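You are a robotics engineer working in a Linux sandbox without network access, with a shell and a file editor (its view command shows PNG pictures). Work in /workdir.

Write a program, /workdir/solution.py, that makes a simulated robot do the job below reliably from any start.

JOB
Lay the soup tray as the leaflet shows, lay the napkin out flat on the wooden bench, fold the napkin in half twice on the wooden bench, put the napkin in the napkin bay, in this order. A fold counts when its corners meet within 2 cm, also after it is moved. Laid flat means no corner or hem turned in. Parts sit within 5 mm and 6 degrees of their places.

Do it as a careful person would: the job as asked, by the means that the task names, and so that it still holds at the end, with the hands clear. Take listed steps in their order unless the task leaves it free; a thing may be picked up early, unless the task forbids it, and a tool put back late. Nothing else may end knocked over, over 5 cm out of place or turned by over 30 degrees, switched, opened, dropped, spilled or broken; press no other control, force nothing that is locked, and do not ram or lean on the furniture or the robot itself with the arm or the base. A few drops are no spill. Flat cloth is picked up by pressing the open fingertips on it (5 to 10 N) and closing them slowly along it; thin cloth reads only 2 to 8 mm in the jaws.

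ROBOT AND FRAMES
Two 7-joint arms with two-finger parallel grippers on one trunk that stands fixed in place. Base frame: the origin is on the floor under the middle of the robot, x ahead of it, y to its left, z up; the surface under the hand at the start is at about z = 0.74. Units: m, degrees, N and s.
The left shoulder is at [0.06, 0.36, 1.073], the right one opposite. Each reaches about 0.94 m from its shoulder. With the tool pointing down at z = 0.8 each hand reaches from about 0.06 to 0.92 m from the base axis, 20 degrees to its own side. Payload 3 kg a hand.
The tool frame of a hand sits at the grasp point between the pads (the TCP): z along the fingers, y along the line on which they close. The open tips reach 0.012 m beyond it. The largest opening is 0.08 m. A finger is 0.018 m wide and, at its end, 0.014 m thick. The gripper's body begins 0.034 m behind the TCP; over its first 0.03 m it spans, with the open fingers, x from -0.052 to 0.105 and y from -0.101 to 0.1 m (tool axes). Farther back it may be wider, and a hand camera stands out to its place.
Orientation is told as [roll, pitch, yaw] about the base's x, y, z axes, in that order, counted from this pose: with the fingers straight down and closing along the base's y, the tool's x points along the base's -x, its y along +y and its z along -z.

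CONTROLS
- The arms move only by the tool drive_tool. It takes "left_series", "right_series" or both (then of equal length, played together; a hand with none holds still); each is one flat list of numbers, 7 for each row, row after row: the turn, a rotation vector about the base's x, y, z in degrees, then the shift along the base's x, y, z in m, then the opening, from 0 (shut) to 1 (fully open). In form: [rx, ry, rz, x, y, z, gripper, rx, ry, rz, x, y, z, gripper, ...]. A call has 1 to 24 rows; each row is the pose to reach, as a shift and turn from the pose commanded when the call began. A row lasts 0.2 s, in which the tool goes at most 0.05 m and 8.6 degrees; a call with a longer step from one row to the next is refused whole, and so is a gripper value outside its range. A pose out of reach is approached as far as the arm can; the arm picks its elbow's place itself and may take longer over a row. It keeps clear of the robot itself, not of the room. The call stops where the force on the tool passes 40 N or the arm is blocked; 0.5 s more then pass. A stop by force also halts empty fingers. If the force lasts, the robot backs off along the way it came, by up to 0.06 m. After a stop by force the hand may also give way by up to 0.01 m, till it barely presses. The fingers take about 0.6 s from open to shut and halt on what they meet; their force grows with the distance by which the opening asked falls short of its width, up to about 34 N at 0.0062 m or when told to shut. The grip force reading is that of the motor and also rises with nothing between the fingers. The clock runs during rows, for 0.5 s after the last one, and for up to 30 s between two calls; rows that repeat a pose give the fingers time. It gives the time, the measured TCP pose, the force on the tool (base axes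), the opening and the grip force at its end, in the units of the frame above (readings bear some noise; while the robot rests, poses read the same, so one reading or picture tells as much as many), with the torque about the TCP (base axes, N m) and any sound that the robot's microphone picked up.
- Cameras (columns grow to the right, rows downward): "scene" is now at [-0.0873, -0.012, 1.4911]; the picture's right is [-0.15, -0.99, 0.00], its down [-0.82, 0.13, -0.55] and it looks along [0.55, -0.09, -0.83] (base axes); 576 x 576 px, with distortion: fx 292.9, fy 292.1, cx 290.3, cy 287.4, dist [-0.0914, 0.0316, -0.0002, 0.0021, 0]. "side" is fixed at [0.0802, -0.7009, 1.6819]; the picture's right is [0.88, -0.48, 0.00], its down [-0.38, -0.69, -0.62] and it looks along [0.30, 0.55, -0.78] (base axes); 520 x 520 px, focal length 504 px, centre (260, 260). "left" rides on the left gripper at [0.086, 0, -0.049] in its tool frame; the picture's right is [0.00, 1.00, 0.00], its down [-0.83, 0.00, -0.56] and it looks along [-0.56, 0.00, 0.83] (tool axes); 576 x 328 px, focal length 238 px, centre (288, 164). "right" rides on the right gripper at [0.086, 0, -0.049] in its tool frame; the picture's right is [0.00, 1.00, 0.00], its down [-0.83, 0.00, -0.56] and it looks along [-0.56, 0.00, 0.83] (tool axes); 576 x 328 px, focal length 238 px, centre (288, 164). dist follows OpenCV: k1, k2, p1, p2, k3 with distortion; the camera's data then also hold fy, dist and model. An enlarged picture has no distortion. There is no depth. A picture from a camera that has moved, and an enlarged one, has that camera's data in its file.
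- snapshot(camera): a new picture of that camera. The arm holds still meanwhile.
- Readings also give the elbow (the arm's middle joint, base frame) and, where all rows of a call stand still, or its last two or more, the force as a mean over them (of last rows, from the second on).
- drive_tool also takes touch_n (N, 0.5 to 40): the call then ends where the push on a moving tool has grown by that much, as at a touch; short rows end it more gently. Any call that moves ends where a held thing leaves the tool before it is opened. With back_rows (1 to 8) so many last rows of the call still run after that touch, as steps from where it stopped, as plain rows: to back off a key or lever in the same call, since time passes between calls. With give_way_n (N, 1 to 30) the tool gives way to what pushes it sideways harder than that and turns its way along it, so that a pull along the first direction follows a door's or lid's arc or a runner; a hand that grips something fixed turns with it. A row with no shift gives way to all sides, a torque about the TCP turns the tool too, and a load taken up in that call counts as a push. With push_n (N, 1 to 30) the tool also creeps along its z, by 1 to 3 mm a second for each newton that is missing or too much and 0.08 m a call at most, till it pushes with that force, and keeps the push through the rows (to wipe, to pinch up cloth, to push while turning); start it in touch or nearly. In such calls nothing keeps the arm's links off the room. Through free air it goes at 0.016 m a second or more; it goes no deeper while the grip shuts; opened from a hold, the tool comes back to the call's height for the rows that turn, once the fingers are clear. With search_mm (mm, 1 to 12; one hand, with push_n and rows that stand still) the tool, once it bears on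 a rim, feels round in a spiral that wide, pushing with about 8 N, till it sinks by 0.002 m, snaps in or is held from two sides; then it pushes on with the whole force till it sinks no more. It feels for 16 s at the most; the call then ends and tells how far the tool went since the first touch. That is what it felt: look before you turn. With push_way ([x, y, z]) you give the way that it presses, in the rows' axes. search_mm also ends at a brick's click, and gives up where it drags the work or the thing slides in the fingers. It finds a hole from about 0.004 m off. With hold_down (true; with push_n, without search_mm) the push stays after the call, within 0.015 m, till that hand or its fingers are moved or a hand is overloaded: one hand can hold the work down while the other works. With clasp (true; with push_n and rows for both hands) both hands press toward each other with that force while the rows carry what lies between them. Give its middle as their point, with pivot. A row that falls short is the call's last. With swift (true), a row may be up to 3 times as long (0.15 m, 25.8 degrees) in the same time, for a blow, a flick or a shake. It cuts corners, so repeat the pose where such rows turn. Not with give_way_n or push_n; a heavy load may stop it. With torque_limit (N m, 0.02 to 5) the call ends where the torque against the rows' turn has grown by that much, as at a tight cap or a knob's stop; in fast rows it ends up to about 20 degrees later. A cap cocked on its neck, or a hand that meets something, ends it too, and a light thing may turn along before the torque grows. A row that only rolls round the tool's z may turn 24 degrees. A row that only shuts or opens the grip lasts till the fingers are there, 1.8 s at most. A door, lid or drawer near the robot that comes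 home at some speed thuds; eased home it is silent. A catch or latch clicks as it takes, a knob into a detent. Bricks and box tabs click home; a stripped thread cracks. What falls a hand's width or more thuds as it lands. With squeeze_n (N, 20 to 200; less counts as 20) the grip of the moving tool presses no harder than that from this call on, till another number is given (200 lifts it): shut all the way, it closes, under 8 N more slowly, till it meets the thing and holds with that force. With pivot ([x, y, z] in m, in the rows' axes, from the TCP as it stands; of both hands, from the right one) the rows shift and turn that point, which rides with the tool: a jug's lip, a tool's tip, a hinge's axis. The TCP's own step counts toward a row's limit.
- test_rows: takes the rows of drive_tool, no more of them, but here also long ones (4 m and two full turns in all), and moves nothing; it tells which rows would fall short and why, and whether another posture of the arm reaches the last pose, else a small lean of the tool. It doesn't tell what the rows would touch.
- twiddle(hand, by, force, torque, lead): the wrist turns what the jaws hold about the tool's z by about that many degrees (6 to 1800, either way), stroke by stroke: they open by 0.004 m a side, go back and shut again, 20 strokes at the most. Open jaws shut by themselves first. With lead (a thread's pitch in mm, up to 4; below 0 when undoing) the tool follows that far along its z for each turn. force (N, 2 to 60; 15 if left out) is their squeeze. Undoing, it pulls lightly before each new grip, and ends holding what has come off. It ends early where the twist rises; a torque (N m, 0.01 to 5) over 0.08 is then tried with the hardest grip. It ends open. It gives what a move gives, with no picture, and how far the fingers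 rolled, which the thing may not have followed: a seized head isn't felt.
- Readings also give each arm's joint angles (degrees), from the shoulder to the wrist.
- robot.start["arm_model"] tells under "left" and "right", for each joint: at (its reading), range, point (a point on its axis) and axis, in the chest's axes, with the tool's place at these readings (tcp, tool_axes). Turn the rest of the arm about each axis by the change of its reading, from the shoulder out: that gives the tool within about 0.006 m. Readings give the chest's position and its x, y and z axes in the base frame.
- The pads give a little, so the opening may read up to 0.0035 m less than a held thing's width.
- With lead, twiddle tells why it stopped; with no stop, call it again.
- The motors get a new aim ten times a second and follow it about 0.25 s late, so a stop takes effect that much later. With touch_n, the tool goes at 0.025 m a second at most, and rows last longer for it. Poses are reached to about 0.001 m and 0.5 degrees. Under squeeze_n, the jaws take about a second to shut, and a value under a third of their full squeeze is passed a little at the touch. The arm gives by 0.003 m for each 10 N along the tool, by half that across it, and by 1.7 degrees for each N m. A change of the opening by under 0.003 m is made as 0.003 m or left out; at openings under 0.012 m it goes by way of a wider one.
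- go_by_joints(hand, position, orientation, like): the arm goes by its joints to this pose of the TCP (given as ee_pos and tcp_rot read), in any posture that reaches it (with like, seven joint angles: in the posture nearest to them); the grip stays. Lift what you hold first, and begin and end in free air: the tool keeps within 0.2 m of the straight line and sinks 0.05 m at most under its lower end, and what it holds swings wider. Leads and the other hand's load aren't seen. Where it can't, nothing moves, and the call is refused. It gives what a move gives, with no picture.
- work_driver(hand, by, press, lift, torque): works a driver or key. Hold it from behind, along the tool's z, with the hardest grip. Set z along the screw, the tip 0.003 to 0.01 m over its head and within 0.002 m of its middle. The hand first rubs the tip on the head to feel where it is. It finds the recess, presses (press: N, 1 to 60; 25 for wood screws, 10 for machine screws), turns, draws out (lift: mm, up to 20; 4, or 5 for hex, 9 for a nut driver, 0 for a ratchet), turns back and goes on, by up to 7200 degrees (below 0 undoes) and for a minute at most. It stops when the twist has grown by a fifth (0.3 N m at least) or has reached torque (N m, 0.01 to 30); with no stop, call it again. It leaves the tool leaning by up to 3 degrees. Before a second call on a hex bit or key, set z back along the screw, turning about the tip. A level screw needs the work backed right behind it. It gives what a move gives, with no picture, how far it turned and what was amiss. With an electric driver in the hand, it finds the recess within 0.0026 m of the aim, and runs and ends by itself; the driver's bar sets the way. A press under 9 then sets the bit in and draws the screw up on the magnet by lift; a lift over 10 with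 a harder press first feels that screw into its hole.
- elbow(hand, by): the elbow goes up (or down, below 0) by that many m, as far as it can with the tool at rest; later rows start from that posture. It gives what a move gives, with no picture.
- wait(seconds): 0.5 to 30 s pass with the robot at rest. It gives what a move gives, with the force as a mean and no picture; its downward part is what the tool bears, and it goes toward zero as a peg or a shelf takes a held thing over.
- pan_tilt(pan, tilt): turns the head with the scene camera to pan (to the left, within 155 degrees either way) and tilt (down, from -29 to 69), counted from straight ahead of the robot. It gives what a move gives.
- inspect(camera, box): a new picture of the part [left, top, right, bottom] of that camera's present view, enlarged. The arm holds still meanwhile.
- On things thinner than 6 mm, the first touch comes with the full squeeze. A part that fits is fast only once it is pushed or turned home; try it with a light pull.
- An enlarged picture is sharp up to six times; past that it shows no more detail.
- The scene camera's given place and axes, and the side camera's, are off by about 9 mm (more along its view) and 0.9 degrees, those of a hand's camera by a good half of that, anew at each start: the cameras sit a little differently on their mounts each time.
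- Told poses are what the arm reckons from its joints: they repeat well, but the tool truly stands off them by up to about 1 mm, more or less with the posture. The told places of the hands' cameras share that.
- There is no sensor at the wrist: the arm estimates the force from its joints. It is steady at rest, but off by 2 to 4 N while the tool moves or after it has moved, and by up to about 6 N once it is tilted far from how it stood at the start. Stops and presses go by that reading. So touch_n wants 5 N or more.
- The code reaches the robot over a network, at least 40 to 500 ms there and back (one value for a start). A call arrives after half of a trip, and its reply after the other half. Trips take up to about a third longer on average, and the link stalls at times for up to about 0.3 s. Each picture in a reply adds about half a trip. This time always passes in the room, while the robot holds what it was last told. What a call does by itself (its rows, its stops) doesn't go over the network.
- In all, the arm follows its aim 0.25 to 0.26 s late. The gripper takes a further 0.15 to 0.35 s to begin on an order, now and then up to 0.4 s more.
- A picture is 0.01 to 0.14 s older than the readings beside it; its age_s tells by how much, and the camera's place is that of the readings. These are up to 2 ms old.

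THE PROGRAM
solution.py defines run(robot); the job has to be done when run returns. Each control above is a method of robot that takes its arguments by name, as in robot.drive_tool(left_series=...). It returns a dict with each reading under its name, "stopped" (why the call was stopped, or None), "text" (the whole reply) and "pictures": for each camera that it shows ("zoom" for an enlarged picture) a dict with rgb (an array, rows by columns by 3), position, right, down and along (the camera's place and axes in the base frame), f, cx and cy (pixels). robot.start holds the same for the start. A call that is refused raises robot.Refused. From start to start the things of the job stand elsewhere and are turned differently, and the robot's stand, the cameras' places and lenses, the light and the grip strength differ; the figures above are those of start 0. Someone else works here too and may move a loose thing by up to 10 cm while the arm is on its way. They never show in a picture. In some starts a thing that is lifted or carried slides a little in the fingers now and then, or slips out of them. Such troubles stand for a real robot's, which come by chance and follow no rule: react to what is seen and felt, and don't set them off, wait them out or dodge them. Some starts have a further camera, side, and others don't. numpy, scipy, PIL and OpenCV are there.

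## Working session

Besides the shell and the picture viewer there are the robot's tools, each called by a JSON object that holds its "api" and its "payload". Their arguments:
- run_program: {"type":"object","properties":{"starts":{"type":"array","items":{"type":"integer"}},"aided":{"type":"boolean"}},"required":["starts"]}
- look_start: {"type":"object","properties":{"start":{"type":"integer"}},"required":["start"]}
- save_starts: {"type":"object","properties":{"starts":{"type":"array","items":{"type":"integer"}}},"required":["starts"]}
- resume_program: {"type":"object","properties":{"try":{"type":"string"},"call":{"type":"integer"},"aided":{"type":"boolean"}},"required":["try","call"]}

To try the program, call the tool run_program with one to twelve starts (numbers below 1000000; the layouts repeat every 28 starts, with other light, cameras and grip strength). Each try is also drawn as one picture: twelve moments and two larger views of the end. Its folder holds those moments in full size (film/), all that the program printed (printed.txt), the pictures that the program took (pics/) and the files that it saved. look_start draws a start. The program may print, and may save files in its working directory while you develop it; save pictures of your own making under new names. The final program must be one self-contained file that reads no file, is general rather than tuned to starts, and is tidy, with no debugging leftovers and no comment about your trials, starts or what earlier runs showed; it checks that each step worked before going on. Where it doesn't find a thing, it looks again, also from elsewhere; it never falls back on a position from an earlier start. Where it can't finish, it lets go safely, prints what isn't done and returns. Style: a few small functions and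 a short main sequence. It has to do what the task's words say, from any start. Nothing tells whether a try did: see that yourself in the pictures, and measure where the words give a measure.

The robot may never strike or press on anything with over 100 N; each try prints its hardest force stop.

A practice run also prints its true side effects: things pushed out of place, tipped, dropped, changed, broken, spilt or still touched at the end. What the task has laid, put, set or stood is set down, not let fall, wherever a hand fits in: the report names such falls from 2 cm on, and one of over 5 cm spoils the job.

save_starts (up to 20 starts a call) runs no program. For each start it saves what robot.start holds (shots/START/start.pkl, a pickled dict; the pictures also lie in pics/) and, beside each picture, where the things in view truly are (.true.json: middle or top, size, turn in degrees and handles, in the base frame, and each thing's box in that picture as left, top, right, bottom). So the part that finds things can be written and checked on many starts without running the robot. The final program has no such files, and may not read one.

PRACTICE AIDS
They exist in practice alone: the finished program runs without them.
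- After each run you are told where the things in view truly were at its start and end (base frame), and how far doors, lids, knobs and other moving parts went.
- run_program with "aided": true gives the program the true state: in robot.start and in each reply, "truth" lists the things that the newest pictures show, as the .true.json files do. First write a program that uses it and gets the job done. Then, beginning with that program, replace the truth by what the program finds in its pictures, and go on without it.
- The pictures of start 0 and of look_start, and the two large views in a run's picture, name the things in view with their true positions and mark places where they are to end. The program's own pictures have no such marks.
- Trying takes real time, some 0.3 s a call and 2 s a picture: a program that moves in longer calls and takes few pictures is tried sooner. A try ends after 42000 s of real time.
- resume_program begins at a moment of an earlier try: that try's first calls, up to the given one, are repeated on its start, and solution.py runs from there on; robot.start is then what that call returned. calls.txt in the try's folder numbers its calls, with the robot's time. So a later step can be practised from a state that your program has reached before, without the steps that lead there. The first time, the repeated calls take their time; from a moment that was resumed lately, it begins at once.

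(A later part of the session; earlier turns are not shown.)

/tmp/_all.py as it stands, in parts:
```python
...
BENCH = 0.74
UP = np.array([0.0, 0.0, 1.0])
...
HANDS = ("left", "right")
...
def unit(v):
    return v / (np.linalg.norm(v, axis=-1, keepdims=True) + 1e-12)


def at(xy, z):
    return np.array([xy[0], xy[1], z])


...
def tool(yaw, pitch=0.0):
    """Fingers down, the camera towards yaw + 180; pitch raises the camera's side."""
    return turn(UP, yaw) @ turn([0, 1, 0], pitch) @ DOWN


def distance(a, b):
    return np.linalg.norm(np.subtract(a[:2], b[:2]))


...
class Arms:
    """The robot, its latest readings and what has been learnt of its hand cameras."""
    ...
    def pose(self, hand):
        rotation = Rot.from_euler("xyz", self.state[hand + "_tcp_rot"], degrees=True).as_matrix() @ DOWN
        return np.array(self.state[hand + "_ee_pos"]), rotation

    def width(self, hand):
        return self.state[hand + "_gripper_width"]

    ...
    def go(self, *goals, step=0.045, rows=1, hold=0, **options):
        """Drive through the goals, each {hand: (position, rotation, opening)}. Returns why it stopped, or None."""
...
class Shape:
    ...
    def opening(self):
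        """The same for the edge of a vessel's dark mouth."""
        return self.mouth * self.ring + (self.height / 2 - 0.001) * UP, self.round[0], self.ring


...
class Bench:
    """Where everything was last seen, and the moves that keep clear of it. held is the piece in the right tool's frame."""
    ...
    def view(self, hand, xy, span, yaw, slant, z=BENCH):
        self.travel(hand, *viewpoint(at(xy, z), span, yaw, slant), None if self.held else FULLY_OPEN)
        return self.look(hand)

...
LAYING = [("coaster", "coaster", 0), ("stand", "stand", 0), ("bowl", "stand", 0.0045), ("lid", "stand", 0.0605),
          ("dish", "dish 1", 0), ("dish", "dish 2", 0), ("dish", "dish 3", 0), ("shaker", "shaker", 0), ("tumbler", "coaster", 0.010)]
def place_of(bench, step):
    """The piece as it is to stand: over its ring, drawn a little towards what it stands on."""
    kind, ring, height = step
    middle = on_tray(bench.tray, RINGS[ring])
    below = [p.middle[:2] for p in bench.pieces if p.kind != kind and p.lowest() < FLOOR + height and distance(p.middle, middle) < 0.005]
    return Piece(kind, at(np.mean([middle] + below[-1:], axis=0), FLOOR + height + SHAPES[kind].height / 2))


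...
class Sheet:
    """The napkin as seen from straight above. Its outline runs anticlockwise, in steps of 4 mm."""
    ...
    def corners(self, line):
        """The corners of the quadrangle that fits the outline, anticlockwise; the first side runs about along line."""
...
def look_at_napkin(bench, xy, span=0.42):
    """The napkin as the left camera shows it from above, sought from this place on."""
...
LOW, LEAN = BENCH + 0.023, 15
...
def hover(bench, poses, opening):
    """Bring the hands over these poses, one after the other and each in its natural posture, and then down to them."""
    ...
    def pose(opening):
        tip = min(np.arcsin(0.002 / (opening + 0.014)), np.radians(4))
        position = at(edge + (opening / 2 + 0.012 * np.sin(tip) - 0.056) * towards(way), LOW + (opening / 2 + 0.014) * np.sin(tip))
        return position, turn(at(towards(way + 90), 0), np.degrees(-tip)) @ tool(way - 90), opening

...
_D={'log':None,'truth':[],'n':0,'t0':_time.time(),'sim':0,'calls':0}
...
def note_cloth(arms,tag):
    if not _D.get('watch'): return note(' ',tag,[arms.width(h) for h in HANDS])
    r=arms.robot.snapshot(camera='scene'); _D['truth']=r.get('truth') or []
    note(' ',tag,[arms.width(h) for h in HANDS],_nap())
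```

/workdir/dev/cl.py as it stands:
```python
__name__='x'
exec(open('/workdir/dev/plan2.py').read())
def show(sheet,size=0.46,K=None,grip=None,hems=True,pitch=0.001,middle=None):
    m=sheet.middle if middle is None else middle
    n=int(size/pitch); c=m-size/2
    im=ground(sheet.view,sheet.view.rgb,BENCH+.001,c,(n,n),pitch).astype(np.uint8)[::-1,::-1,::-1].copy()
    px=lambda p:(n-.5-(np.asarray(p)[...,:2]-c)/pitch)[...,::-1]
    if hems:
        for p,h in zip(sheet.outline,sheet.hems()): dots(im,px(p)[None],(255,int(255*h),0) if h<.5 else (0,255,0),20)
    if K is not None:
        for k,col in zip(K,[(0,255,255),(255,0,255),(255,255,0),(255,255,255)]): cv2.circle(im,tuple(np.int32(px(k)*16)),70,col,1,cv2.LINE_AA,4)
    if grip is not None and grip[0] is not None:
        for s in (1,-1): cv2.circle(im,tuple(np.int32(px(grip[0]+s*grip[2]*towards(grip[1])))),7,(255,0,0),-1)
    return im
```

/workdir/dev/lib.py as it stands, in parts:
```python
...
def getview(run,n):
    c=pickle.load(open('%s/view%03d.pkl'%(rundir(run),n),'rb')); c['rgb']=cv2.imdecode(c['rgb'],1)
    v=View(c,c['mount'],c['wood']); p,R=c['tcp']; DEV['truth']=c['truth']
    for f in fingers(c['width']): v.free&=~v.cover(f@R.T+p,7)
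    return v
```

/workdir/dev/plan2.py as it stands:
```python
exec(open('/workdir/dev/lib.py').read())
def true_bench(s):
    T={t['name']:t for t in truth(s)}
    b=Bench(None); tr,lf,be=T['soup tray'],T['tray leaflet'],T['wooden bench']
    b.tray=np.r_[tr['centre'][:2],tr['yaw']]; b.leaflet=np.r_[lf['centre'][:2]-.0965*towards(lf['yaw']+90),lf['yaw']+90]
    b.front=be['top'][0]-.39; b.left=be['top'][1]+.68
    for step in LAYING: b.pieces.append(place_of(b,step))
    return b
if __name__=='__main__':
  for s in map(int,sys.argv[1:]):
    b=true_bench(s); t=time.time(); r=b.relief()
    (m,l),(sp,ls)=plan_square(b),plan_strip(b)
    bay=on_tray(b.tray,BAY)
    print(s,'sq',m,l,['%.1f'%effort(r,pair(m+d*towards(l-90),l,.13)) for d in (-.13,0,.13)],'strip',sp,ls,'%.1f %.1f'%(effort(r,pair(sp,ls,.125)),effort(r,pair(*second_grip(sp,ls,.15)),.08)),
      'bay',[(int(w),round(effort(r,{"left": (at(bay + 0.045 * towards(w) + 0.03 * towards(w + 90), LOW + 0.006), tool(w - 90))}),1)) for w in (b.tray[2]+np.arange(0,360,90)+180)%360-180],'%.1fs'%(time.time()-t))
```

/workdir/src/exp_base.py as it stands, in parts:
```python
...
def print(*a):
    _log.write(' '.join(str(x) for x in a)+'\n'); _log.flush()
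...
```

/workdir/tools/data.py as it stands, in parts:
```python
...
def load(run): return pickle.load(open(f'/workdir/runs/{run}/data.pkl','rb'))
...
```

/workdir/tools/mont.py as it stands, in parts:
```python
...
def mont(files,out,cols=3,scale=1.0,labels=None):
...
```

View /workdir/view/a.png

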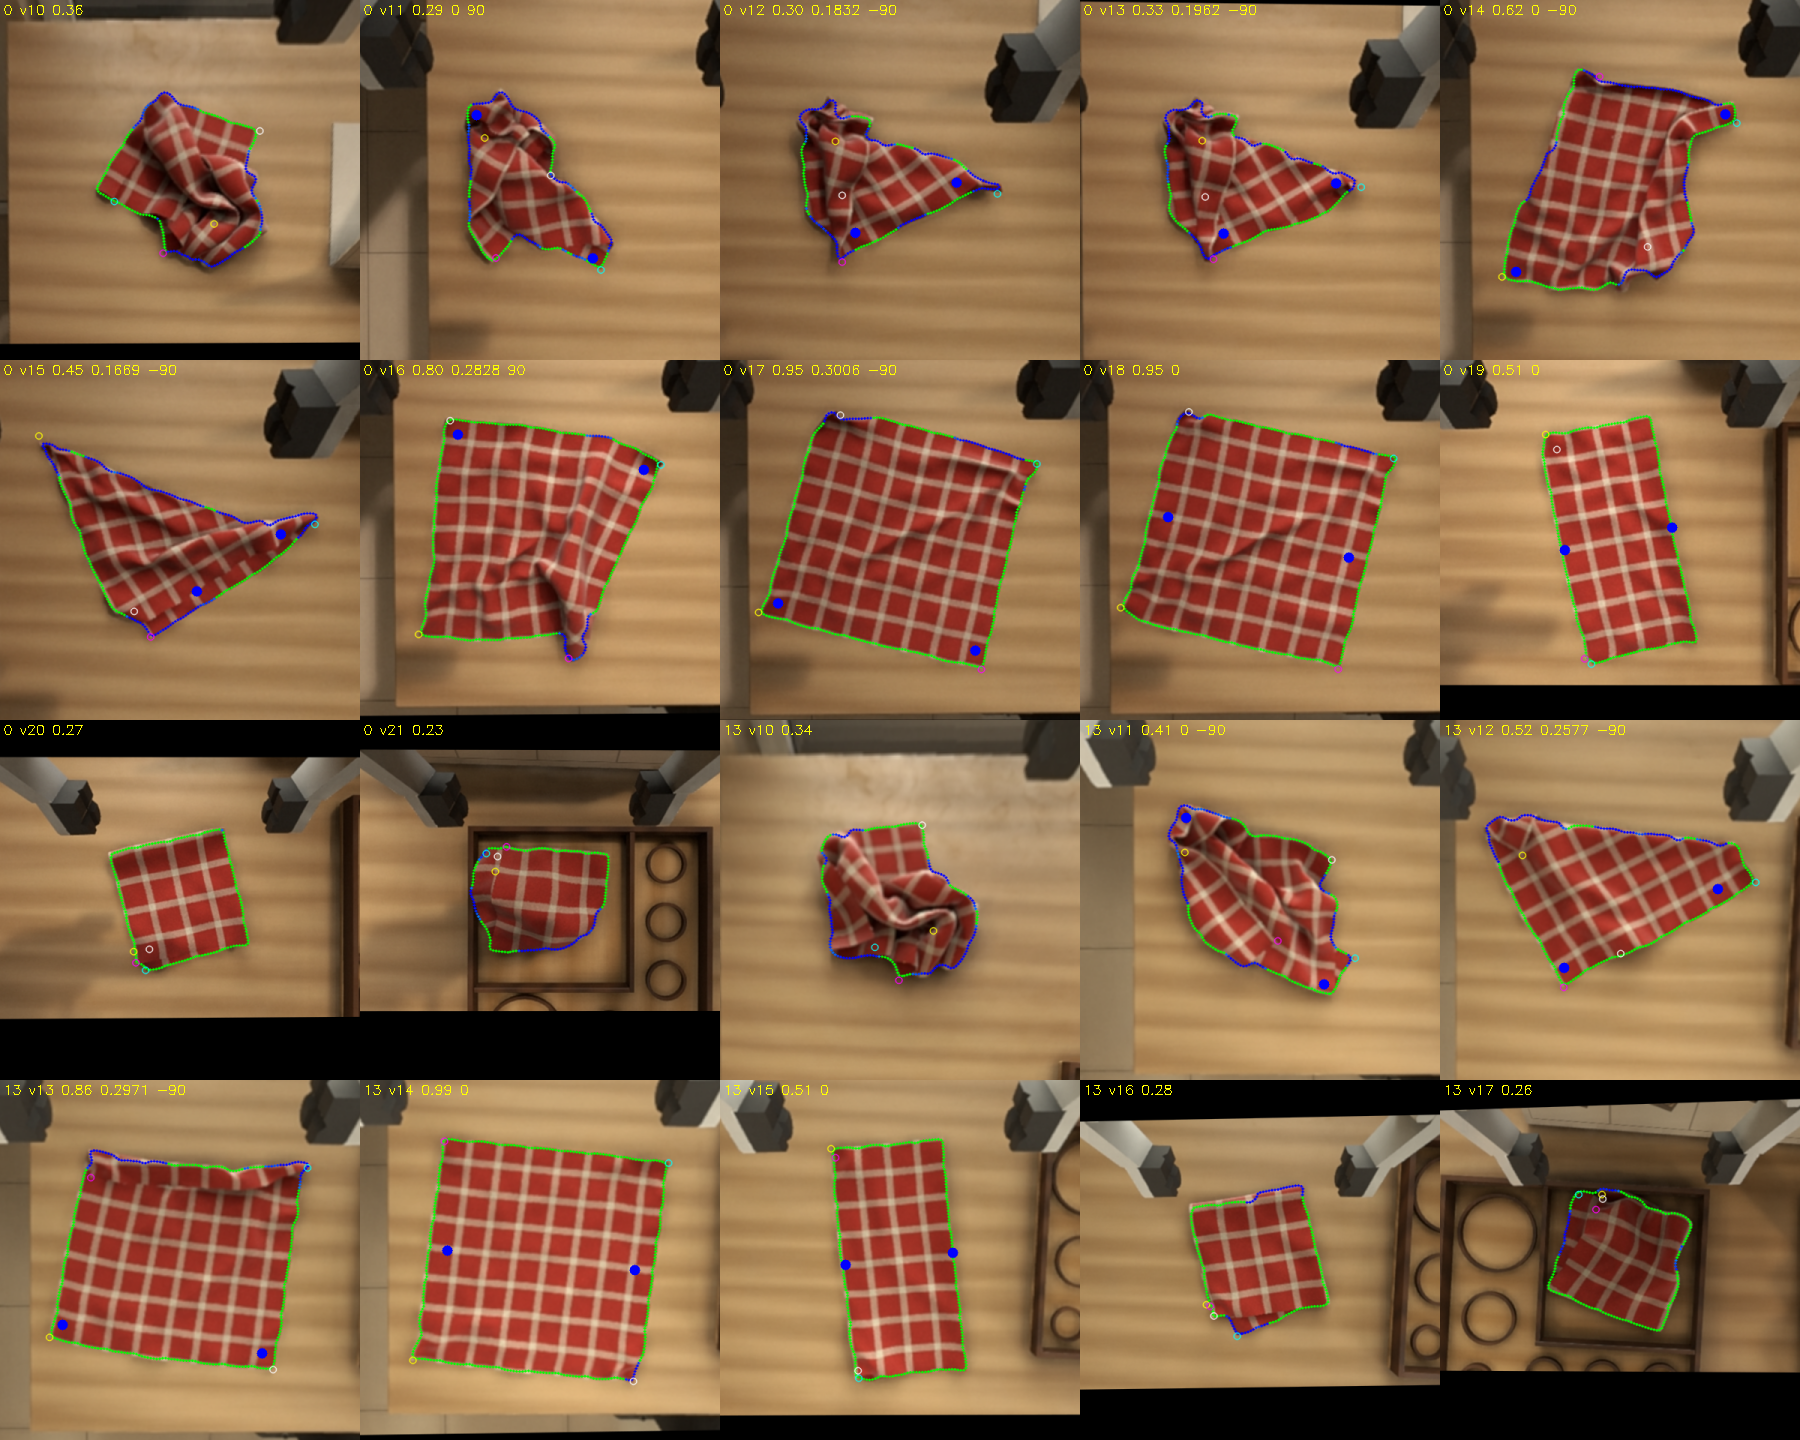

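```bash
cd /workdir && ls runs/044_start13 runs/044_start13/pics | head -80 | tr '\n' ' '; grep -c . runs/044_start13/calls.txt; python - <<'E'
exec(open('/workdir/dev/cl.py').read())
v=getview('044_start13',14)
print([t for t in DEV['truth'] if 'napkin' in t['name']])
sh=Sheet(v,np.array([.44,.387]),BENCH+.001)
c=sh.corners(84); print(c, distance(c[0],c[2]),distance(c[1],c[3]))
im=show(sh,0.4,None,None,False,0.0004)
cv2.imwrite('/workdir/view/a.png',im)
E
```

```text
runs/044_start13: bench.pkl calls.txt film film.png log.txt pics printed.txt solution.py view001.pkl view002.pkl view003.pkl view004.pkl view005.pkl view006.pkl view007.pkl view008.pkl view009.pkl view010.pkl view011.pkl view012.pkl view013.pkl view014.pkl view015.pkl view016.pkl view017.pkl  runs/044_start13/pics: 000_left.json 000_left.png 000_right.json 000_right.png 000_scene.json 000_scene.png 000_side.json 000_side.png 004_left.json 004_left.png 007_left.json 007_left.png 010_left.json 010_left.png 012_left.json 012_left.png 016_right.json 016_right.png 019_right.json 019_right.png 022_right.json 022_right.png 024_right.json 024_right.png 026_right.json 026_right.png 030_left.json 030_left.png 046_scene.json 046_scene.png 048_scene.json 048_scene.png 053_left.json 053_left.png 064_scene.json 064_scene.png 069_scene.json 069_scene.png 071_scene.json 071_scene.png 077_left.json 077_left.png 087_scene.json 087_scene.png 091_scene.json 091_scene.png 093_scene.json 093_scene.png 099_left.json 099_left.png 108_scene.json 108_scene.png 158
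[{'name': 'napkin', 'centre': [0.436, 0.385, 0.741], 'corners': [[0.277, 0.262, 0.751], [0.568, 0.215, 0.745], [0.597, 0.514, 0.751], [0.305, 0.556, 0.744]], 'top_z': 0.751, 'own_corners': [[0.305, 0.556, 0.744], [0.597, 0.514, 0.751], [0.568, 0.215, 0.745], [0.277, 0.262, 0.751]], 'lies_open': 0.97}, {'name': 'napkin bay', 'top': [0.505, -0.085, 0.746], 'size': [0.19, 0.19], 'yaw': 87.0}]
[[0.5686 0.2155]
 [0.6015 0.5141]
 [0.3061 0.5528]
 [0.2746 0.2551]] 0.42735493330596036 0.41705413555155
```

View /workdir/view/a.png

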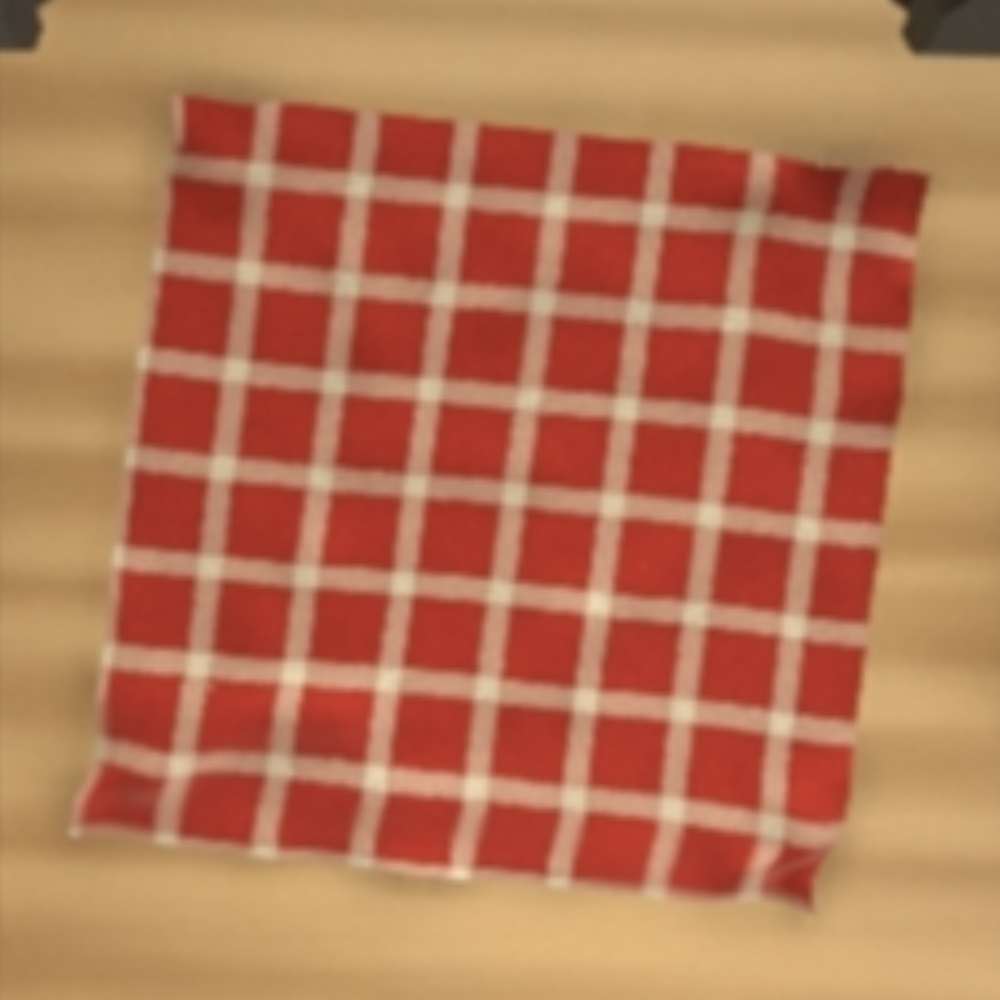

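```bash
cd /workdir && sed -n 108,135p runs/044_start13/calls.txt | cut -c1-150; grep -n "v14" -B14 runs/044_start13/log.txt | cut -c1-260 | head -30
```

```text
108 241.0 s drive_tool
109 241.1 s snapshot
110 243.2 s drive_tool
111 243.3 s snapshot
112 245.8 s drive_tool
113 247.1 s drive_tool
114 248.6 s drive_tool
115 249.4 s drive_tool
116 252.9 s go_by_joints
117 253.7 s drive_tool
118 259.3 s drive_tool
119 260.5 s drive_tool
120 260.6 s snapshot
121 264.2 s drive_tool
122 267.6 s go_by_joints
123 270.5 s drive_tool
124 271.5 s go_by_joints
125 273.1 s drive_tool
126 280.0 s drive_tool
127 281.9 s drive_tool
128 282.0 s snapshot
129 283.7 s drive_tool
130 284.7 s drive_tool
131 285.9 s drive_tool
132 286.0 s snapshot
133 288.1 s drive_tool
134 288.2 s snapshot
135 291.4 s drive_tool
104-  go t=191.5 r=645  {'push_n': 6} (l [0.374 0.5379 0.7553] [0 -14.7 -98.4] err 8.1 [-0.5 -2.9 15.9] 0.0074 0) (r [0.3382 0.2887 0.7556] [0.2 -15 81.9] err 7.5 [0.1 0.2 6.4] 0.0081 0.1)
105-  go t=192.7 r=650   (l [0.3738 0.5375 0.7555] [-0.4 -14.6 -98.3] err 0.9 [-0.8 -0.9 7.2] 0.0015 24.4) (r [0.3383 0.2886 0.7556] [0.1 -15.2 81.9] err 1 [-0.7 -0.1 4.3] 0.0015 22.5)
106-  pinched (0.0015 0.0015) NAP open 0.83 top 0.757 d [200, 295, 231, 287, 383, 339] K [[362, 557, 752], [558, 519, 742], [552, 224, 756], [326, 272, 750]]
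107-  go t=195.5 r=664   (l [0.3736 0.5394 1.083] [0.1 -15 -98] err 1 [-0.1 -0.7 -0.2] 0.0015 24.3) (r [0.3375 0.2839 1.08] [0.1 -14.7 81.8] err 3.1 [0.3 1.9 -0.4] 0.0015 22.1)
108-  go t=198.3 r=677   (l [0.6346 0.5055 1.084] [-0.2 -15.2 -95.9] err 1.5 [-0.6 -1 -0.4] 0.0015 25) (r [0.6072 0.2491 1.083] [-5.2 -21.4 85.9] err 1.7 [1.5 0.9 0.1] 0.0015 21.4)
109-  go t=200.3 r=685   (l [0.6368 0.5041 1.064] [0.3 -15.2 -96.1] err 1.6 [-0.8 -0.6 -0.1] 0.0015 24.3) (r [0.61 0.2475 1.065] [-5.2 -21.4 85.9] err 1.6 [-0.4 -0.2 -1.9] 0.0015 22)
110-  hang (0.0015 0.0015) NAP open 0.13 top 1.061 d [281, 293, 281, 291, 420, 390] K [[625, 524, 1060], [657, 503, 782], [617, 213, 778], [598, 234, 1058]]
111-  go t=203.9 r=703   (l [0.3273 0.5368 0.7616] [-0.1 -14.8 -96] err 0.4 [0.3 -1.1 0.6] 0.0015 24.8) (r [0.3003 0.2806 0.7616] [0.2 -15.1 83.7] err 0.4 [0.9 -0.6 -0.6] 0.0015 22.2)
112-  laid (0.0015 0.0015) NAP open 0.96 top 0.760 d [286, 300, 289, 292, 424, 401] K [[314, 554, 760], [597, 514, 751], [568, 215, 745], [283, 264, 749]]
113-  go t=206.7 r=717   (l [0.3273 0.5365 0.7633] [-0.2 -14.8 -96] err 0.4 [0.2 0.5 0.3] 0.0303 0.1) (r [0.3008 0.2804 0.7641] [0.2 -15.1 83.6] err 0.7 [0.2 -1.5 -0.2] 0.0303 0)
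114-  go t=207.9 r=721   (l [0.3294 0.5562 0.827] [-0.2 -14.8 -96] err 0.5 [-0.5 0.4 -0.5] 0.0303 0) (r [0.2976 0.261 0.8258] [0.2 -15.1 83.7] err 0.9 [0.2 1 -3.1] 0.0303 0.1)
115-  go t=211.3 r=727   (r [0.3801 -0.18 1.03] [0.1 -0.1 60.1] err 0.3 [0.8 -1.8 -0.1] 0.0303 0)
116-  go t=215.0 r=736   (l [0.5339 0.3953 1.072] [0.7 33.9 0.5] err 0.8 [-0.2 -0.8 1.8] 0.0799 0)
117-  view 14 left [-27.7 10.3 26.2 104.4 -5.3 100.3 0.5]
118: sheet v14 share 0.992 whole 1 [0.4386 0.3867] NAP open 0.97 top 0.751 d [295, 300, 295, 295, 431, 407] K [[305, 556, 744], [597, 514, 751], [568, 215, 745], [277, 262, 751]]
```

```bash
cd /workdir && cat build.py; sed -n 97,101p runs/044_start13/calls.txt
cat > dev/res.sh <<'E'
#!/bin/bash
# res.sh RUN exp.py : dev build for a resume, with the bench of that run
cd /workdir
python - "$1" <<'P' > /tmp/_bench.py
import sys,pickle,glob,numpy as np
d=pickle.load(open(sorted(glob.glob('/workdir/runs/%s*'%sys.argv[1]),key=len)[0]+'/bench.pkl','rb'))
print('from numpy import array, float32, float64\n_B=%r'%{k:(v if not isinstance(v,np.floating) else float(v)) for k,v in d.items()})
print('''
def resumed(robot):
    _D['watch']=True
    bench=Bench(Arms(robot)); arms=bench.arms
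    bench.tray,bench.leaflet,bench.front,bench.left,arms.mount,arms.wood=(_B[k] for k in ('tray','leaflet','front','left','mount','wood'))
    for h in HANDS: arms.opening[h]=arms.width(h) if arms.width(h)>.005 else 0.0
    for step in LAYING: bench.pieces.append(place_of(bench,step))
    return bench
''')
P
python build.py /tmp/_bench.py "${@:2}"
E
chmod +x dev/res.sh
cat > /tmp/e1.py <<'E'
def tapK(bench,hand,xy,yaw,f=6,hold=6):
    arms=bench.arms
    hover(bench,{hand:(at(xy,LOW+.008),tool(yaw))},0.0)
    arms.go({hand:()},rows=6+hold,push_n=f)
    note_cloth(arms,'pressed')
    arms.go({hand:(arms.pose(hand)[0]+.05*UP,)},step=.02,hold=2)
    note_cloth(arms,'lifted')
def run(robot):
    bench=resumed(robot); arms=bench.arms
    note_cloth(arms,'start'); K=_D['K'].copy(); mid=K.mean(0)
    for k,yaw in ((1,-45),(1,-100),(0,-60)):
        bench.view('left',K[k],0.16,yaw,45)
    tapK(bench,'left',K[1,:2]+.006*unit(mid-K[1])[:2],-60)
    bench.view('left',K[1],0.16,-45,45)
    tapK(bench,'left',K[3,:2]+.008*unit(mid-K[3])[:2],-60)
    look_at_napkin(bench,mid[:2])
E
dev/res.sh 044_start13 /tmp/e1.py
```

```text
"""python build.py [final] [extra.py]: join part/*.py into solution.py"""
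import glob,sys
src=''.join(open(f).read() for f in sorted(glob.glob('/workdir/part/*.py')))
if 'final' in sys.argv: src=''.join(l for l in src.splitlines(True) if not l.rstrip().endswith('# DEV'))
else:
    src+=open('/workdir/dev/hooks.py').read()
    for f in sys.argv[1:]: src+='\n\n'+open(f).read()
compile(src,'solution.py','exec'); open('/workdir/solution.py','w').write(src); print(len(src.splitlines()),'lines')
97 215.1 s snapshot
98 219.2 s drive_tool
99 220.3 s go_by_joints
100 223.2 s drive_tool
101 224.5 s go_by_joints
1588 lines
```

{"api": "resume_program", "payload": {"try": "044_start13", "call": 97, "aided": true}}

```text
start 13: the program ran to its end; ended at 252 s after 25 calls; force stops 0; side effects: none; picture: runs/045_start13/film.png
truly, at the start (base frame, m): soup tray middle [0.462, -0.02, 0.751], turned 87.0 degrees; straw bowl stand middle [0.328, -0.379, 0.762], turned -90.0 degrees; clay soup bowl middle [0.284, -0.579, 0.778], turned 178.0 degrees; soup bowl lid middle [0.443, -0.463, 0.771], turned -90.0 degrees; sauce dish middle [0.681, -0.464, 0.757], turned 21.0 degrees; sauce dish middle [0.541, -0.559, 0.767], turned 68.0 degrees; sauce dish middle [0.413, -0.584, 0.762], turned -105.0 degrees; cork coaster middle [0.434, -0.359, 0.757], turned -90.0 degrees; red clay tumbler middle [0.518, -0.359, 0.786], turned -90.0 degrees; salt shaker middle [0.65, -0.393, 0.757], turned 80.0 degrees; napkin middle [0.815, 0.351, 0.755], its own corners [[0.795, 0.305, 0.741], [0.729, 0.351, 0.741], [0.773, 0.383, 0.772], [0.936, 0.32, 0.742]], 33% lying open; wooden bench top [0.63, -0.1, 0.74], turned -90.0 degrees; napkin bay top [0.505, -0.085, 0.746], turned 87.0 degrees; tray leaflet middle [0.773, -0.177, 0.873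], turned -94.0 degrees; table ware board middle [0.44, -0.445, 0.745], turned -90.0 degrees
truly, at the end (base frame, m): soup tray middle [0.462, -0.02, 0.751], turned 87.0 degrees; straw bowl stand middle [0.328, -0.379, 0.762], turned -90.0 degrees; clay soup bowl middle [0.284, -0.579, 0.778], turned 178.0 degrees; soup bowl lid middle [0.443, -0.463, 0.771], turned -90.0 degrees; sauce dish middle [0.681, -0.464, 0.757], turned 21.0 degrees; sauce dish middle [0.541, -0.559, 0.767], turned 68.0 degrees; sauce dish middle [0.413, -0.584, 0.762], turned -105.0 degrees; cork coaster middle [0.434, -0.359, 0.757], turned -90.0 degrees; red clay tumbler middle [0.518, -0.359, 0.786], turned -90.0 degrees; salt shaker middle [0.65, -0.393, 0.757], turned 80.0 degrees; napkin middle [0.571, 0.387, 0.747], its own corners [[0.612, 0.482, 0.751], [0.428, 0.426, 0.741], [0.574, 0.225, 0.741], [0.463, 0.373, 0.741]], 45% lying open; wooden bench top [0.63, -0.1, 0.74], turned -90.0 degrees; napkin bay top [0.505, -0.085, 0.746], turned 87.0 degrees; table ware board middle [0.44, -0.445, 0.745], turned -90.0 degrees; tray leaflet middle [0.773, -0.177, 0.873], turned -94.0 degrees
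```

```bash
cd /workdir && cut -c1-220 runs/045_start13/log.txt; cat runs/045_start13/calls.txt | sed -n 90,100p; cat runs/045_start13/printed.txt | head
```

```text
  start (0.0799 0.03) NAP open 0.45 top 0.772 d [193, 248, 185, 185, 260, 63] K [[612, 482, 751], [428, 425, 741], [574, 225, 741], [463, 373, 741]]
  go t=221.3 r=636   (l [0.4141 0.44 0.8202] [-0.1 -11.2 -45.1] err 1.8 [-0.4 -0.8 0.5] 0.0799 0)
  view 1 left [-28.8 5.1 20.9 161.9 47.3 9.7 -99.6]
  go t=224.0 r=642   (l [0.4314 0.444 0.8217] [-0.1 -10.8 -100.1] err 0.3 [0 -0.6 0.6] 0.0799 0.1)
  view 2 left [-31.3 7 17.3 155.6 19.8 23.4 -132.8]
  go t=226.3 r=647   (l [0.6026 0.4989 0.8214] [-0.2 -11 -59.9] err 0.3 [0.4 -0.6 -0.2] 0.0799 0)
  view 3 left [-26.2 25.7 10.4 126.3 14 26.7 -89.2]
  go t=228.6 r=651   (l [0.4327 0.4221 0.9213] [0.4 0 -60.2] err 0.7 [0.1 0.2 -1] 0 30)
repose left [0.4333 0.4222 0.921] (21.4 -15.8 -33.4 159 -15.5 35 -58.4)
  go t=232.3 r=658   (l [0.4325 0.4217 0.7708] [-0.1 -0.3 -60.2] err 0.9 [0 -0.6 0.9] 0 30)
  go t=235.3 r=667  {'push_n': 6} (l [0.4331 0.4217 0.7536] [-0.2 -0.1 -60.1] err 17.2 [-0.4 0.7 4.7] 0 29.9)
  pressed (0 0.03) NAP open 0.45 top 0.772 d [193, 248, 185, 185, 260, 63] K [[612, 482, 751], [428, 425, 740], [574, 225, 741], [463, 373, 741]]
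  go t=237.1 r=674   (l [0.4327 0.422 0.8018] [-0.4 0 -60.1] err 1.9 [-0.1 0.4 -0.2] 0 29.5)
  lifted (0 0.03) NAP open 0.45 top 0.772 d [193, 248, 185, 185, 260, 64] K [[612, 482, 751], [428, 426, 741], [574, 225, 741], [463, 373, 741]]
  go t=239.0 r=678   (l [0.4139 0.4384 0.8218] [0 -11.1 -44.9] err 0.6 [-0.8 -0.1 0] 0.0799 0.1)
  view 4 left [11.5 4.9 -17.6 161.1 55 12.3 -104.6]
  go t=240.8 r=681   (l [0.4711 0.3739 0.921] [0 0.1 -59.7] err 0.5 [-0.1 -0.2 0.1] 0 28.6)
repose left [0.471 0.3735 0.921] (-1 -8.1 -0.9 153.5 -0.3 34.6 -61.8)
  go t=243.7 r=685   (l [0.4712 0.3743 0.7707] [0.2 -0.1 -59.7] err 0.9 [-1.5 -0.2 -0.7] 0 28.6)
  go t=246.8 r=694  {'push_n': 6} (l [0.4704 0.374 0.7544] [0.3 -0.1 -59.7] err 16.3 [-0.9 -0.4 3.9] 0 28.4)
  pressed (0 0.03) NAP open 0.45 top 0.772 d [193, 248, 185, 185, 260, 64] K [[612, 482, 751], [428, 426, 741], [574, 225, 741], [463, 373, 740]]
  go t=248.6 r=703   (l [0.4704 0.374 0.8032] [0.2 -0.1 -59.7] err 1.2 [-0.8 0.4 0] 0 29.4)
  lifted (0 0.03) NAP open 0.45 top 0.772 d [193, 248, 185, 185, 260, 64] K [[612, 482, 751], [428, 426, 741], [574, 225, 741], [463, 373, 741]]
  go t=252.2 r=711   (l [0.606 0.3775 1.071] [-0.4 34.2 -0.1] err 1.6 [-0.2 0 2] 0.0795 0.1)
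  view 5 left [3.2 23.1 -5.9 85.1 1 106.2 -3]
 sheet v5 share 0.452 whole 1 [0.5422 0.3766] NAP open 0.45 top 0.772 d [193, 248, 185, 185, 260, 64] K [[612, 482, 751], [428, 426, 741], [574, 225, 741], [463, 373, 741]]
90 203.9 s snapshot
91 207.4 s drive_tool
92 207.5 s snapshot
93 209.2 s drive_tool
94 210.4 s drive_tool
95 213.7 s drive_tool
96 217.4 s drive_tool
97 217.5 s snapshot
98 217.7 s snapshot
99 221.3 s drive_tool
100 221.4 s snapshot
```

```bash
cd /workdir
for s in 0 3 6 11; do echo == $s; grep -B5 "pinched (0 \|pinched (\S* 0)" runs/044_start$s/log.txt | grep -v "^repose\|^--" | grep "push_n\|pinched" | cut -c1-215 | head -8; done; python - <<'E'
exec(open('/workdir/dev/cl.py').read())
ims=[]
for s in (0,1,3,6,11,13):
    v=getview('044_start%d'%s,4); ims.append(v.picture['rgb'][...,::-1])
mont(ims,'/workdir/view/a.png',3,1,[str(s) for s in (0,1,3,6,11,13)])
E
```

```text
== 0
  pinched (0 0.0023) NAP open 0.31 top 0.781 d [160, 212, 197, 79, 211, 86] K [[598, 430, 756], [440, 407, 766], [548, 225, 750], [521, 420, 740]]
  pinched (0.0018 0) NAP open 0.92 top 0.756 d [297, 287, 280, 263, 401, 396] K [[383, 564, 742], [292, 281, 742], [570, 209, 753], [633, 482, 755]]
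== 3
  pinched (0 0.0017) NAP open 0.45 top 0.769 d [277, 255, 264, 211, 72, 270] K [[503, 442, 742], [570, 173, 746], [447, 396, 741], [709, 403, 769]]
  pinched (0 0.002) NAP open 0.41 top 0.772 d [216, 261, 245, 267, 71, 239] K [[461, 331, 741], [625, 191, 741], [470, 401, 741], [714, 411, 766]]
== 6
  go t=157.3 r=545 stopped in row 10 (left hand): the force on the tool passed its limit at 52 N (the readings are from after the stop); the commanded pose is now the measured one {'push_n': 6} (l [0.3818 0.4248 0.7
  pinched (0 0.0018) NAP open 0.45 top 0.780 d [222, 286, 209, 64, 182, 161] K [[570, 416, 741], [348, 425, 741], [561, 234, 741], [509, 436, 741]]
  go t=191.3 r=643 stopped in row 12 (left hand): the force on the tool passed its limit at 52 N (the readings are from after the stop); the commanded pose is now the measured one {'push_n': 6} (l [0.3825 0.4212 0.7
  pinched (0 0.0026) NAP open 0.45 top 0.780 d [223, 287, 206, 64, 179, 162] K [[569, 417, 741], [346, 424, 741], [564, 238, 741], [508, 436, 741]]
  go t=221.2 r=717 stopped in row 8 (left hand): the force on the tool passed its limit at 46 N (the readings are from after the stop); the commanded pose is now the measured one {'push_n': 6} (l [0.3795 0.4176 0.75
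  pinched (0 0.0062) NAP open 0.43 top 0.774 d [223, 282, 208, 68, 181, 159] K [[570, 416, 741], [347, 417, 741], [562, 235, 747], [505, 435, 741]]
  go t=250.2 r=825 stopped in row 10 (left hand): the force on the tool passed its limit at 50 N (the readings are from after the stop); the commanded pose is now the measured one {'push_n': 6} (l [0.3794 0.4124 0.7
  pinched (0 0.0024) NAP open 0.43 top 0.779 d [224, 277, 211, 69, 186, 159] K [[570, 416, 741], [346, 417, 741], [551, 231, 751], [504, 436, 741]]
== 11
  pinched (0 0.0023) NAP open 0.34 top 0.767 d [151, 44, 207, 194, 194, 186] K [[538, 506, 764], [437, 395, 745], [409, 362, 751], [353, 561, 741]]
  pinched (0 0.0021) NAP open 0.79 top 0.775 d [281, 228, 285, 210, 360, 355] K [[488, 565, 746], [517, 286, 755], [290, 264, 743], [279, 549, 743]]
  go t=604.7 r=2618 stopped in row 7 (left hand): the force on the tool passed its limit at 49 N (the readings are from after the stop); the commanded pose is now the measured one {'push_n': 6} (l [0.2971 0.5298 0.7
  pinched (0 0.0018) NAP open 0.78 top 0.774 d [280, 241, 280, 211, 366, 353] K [[488, 565, 746], [515, 286, 753], [275, 268, 741], [278, 548, 747]]
```

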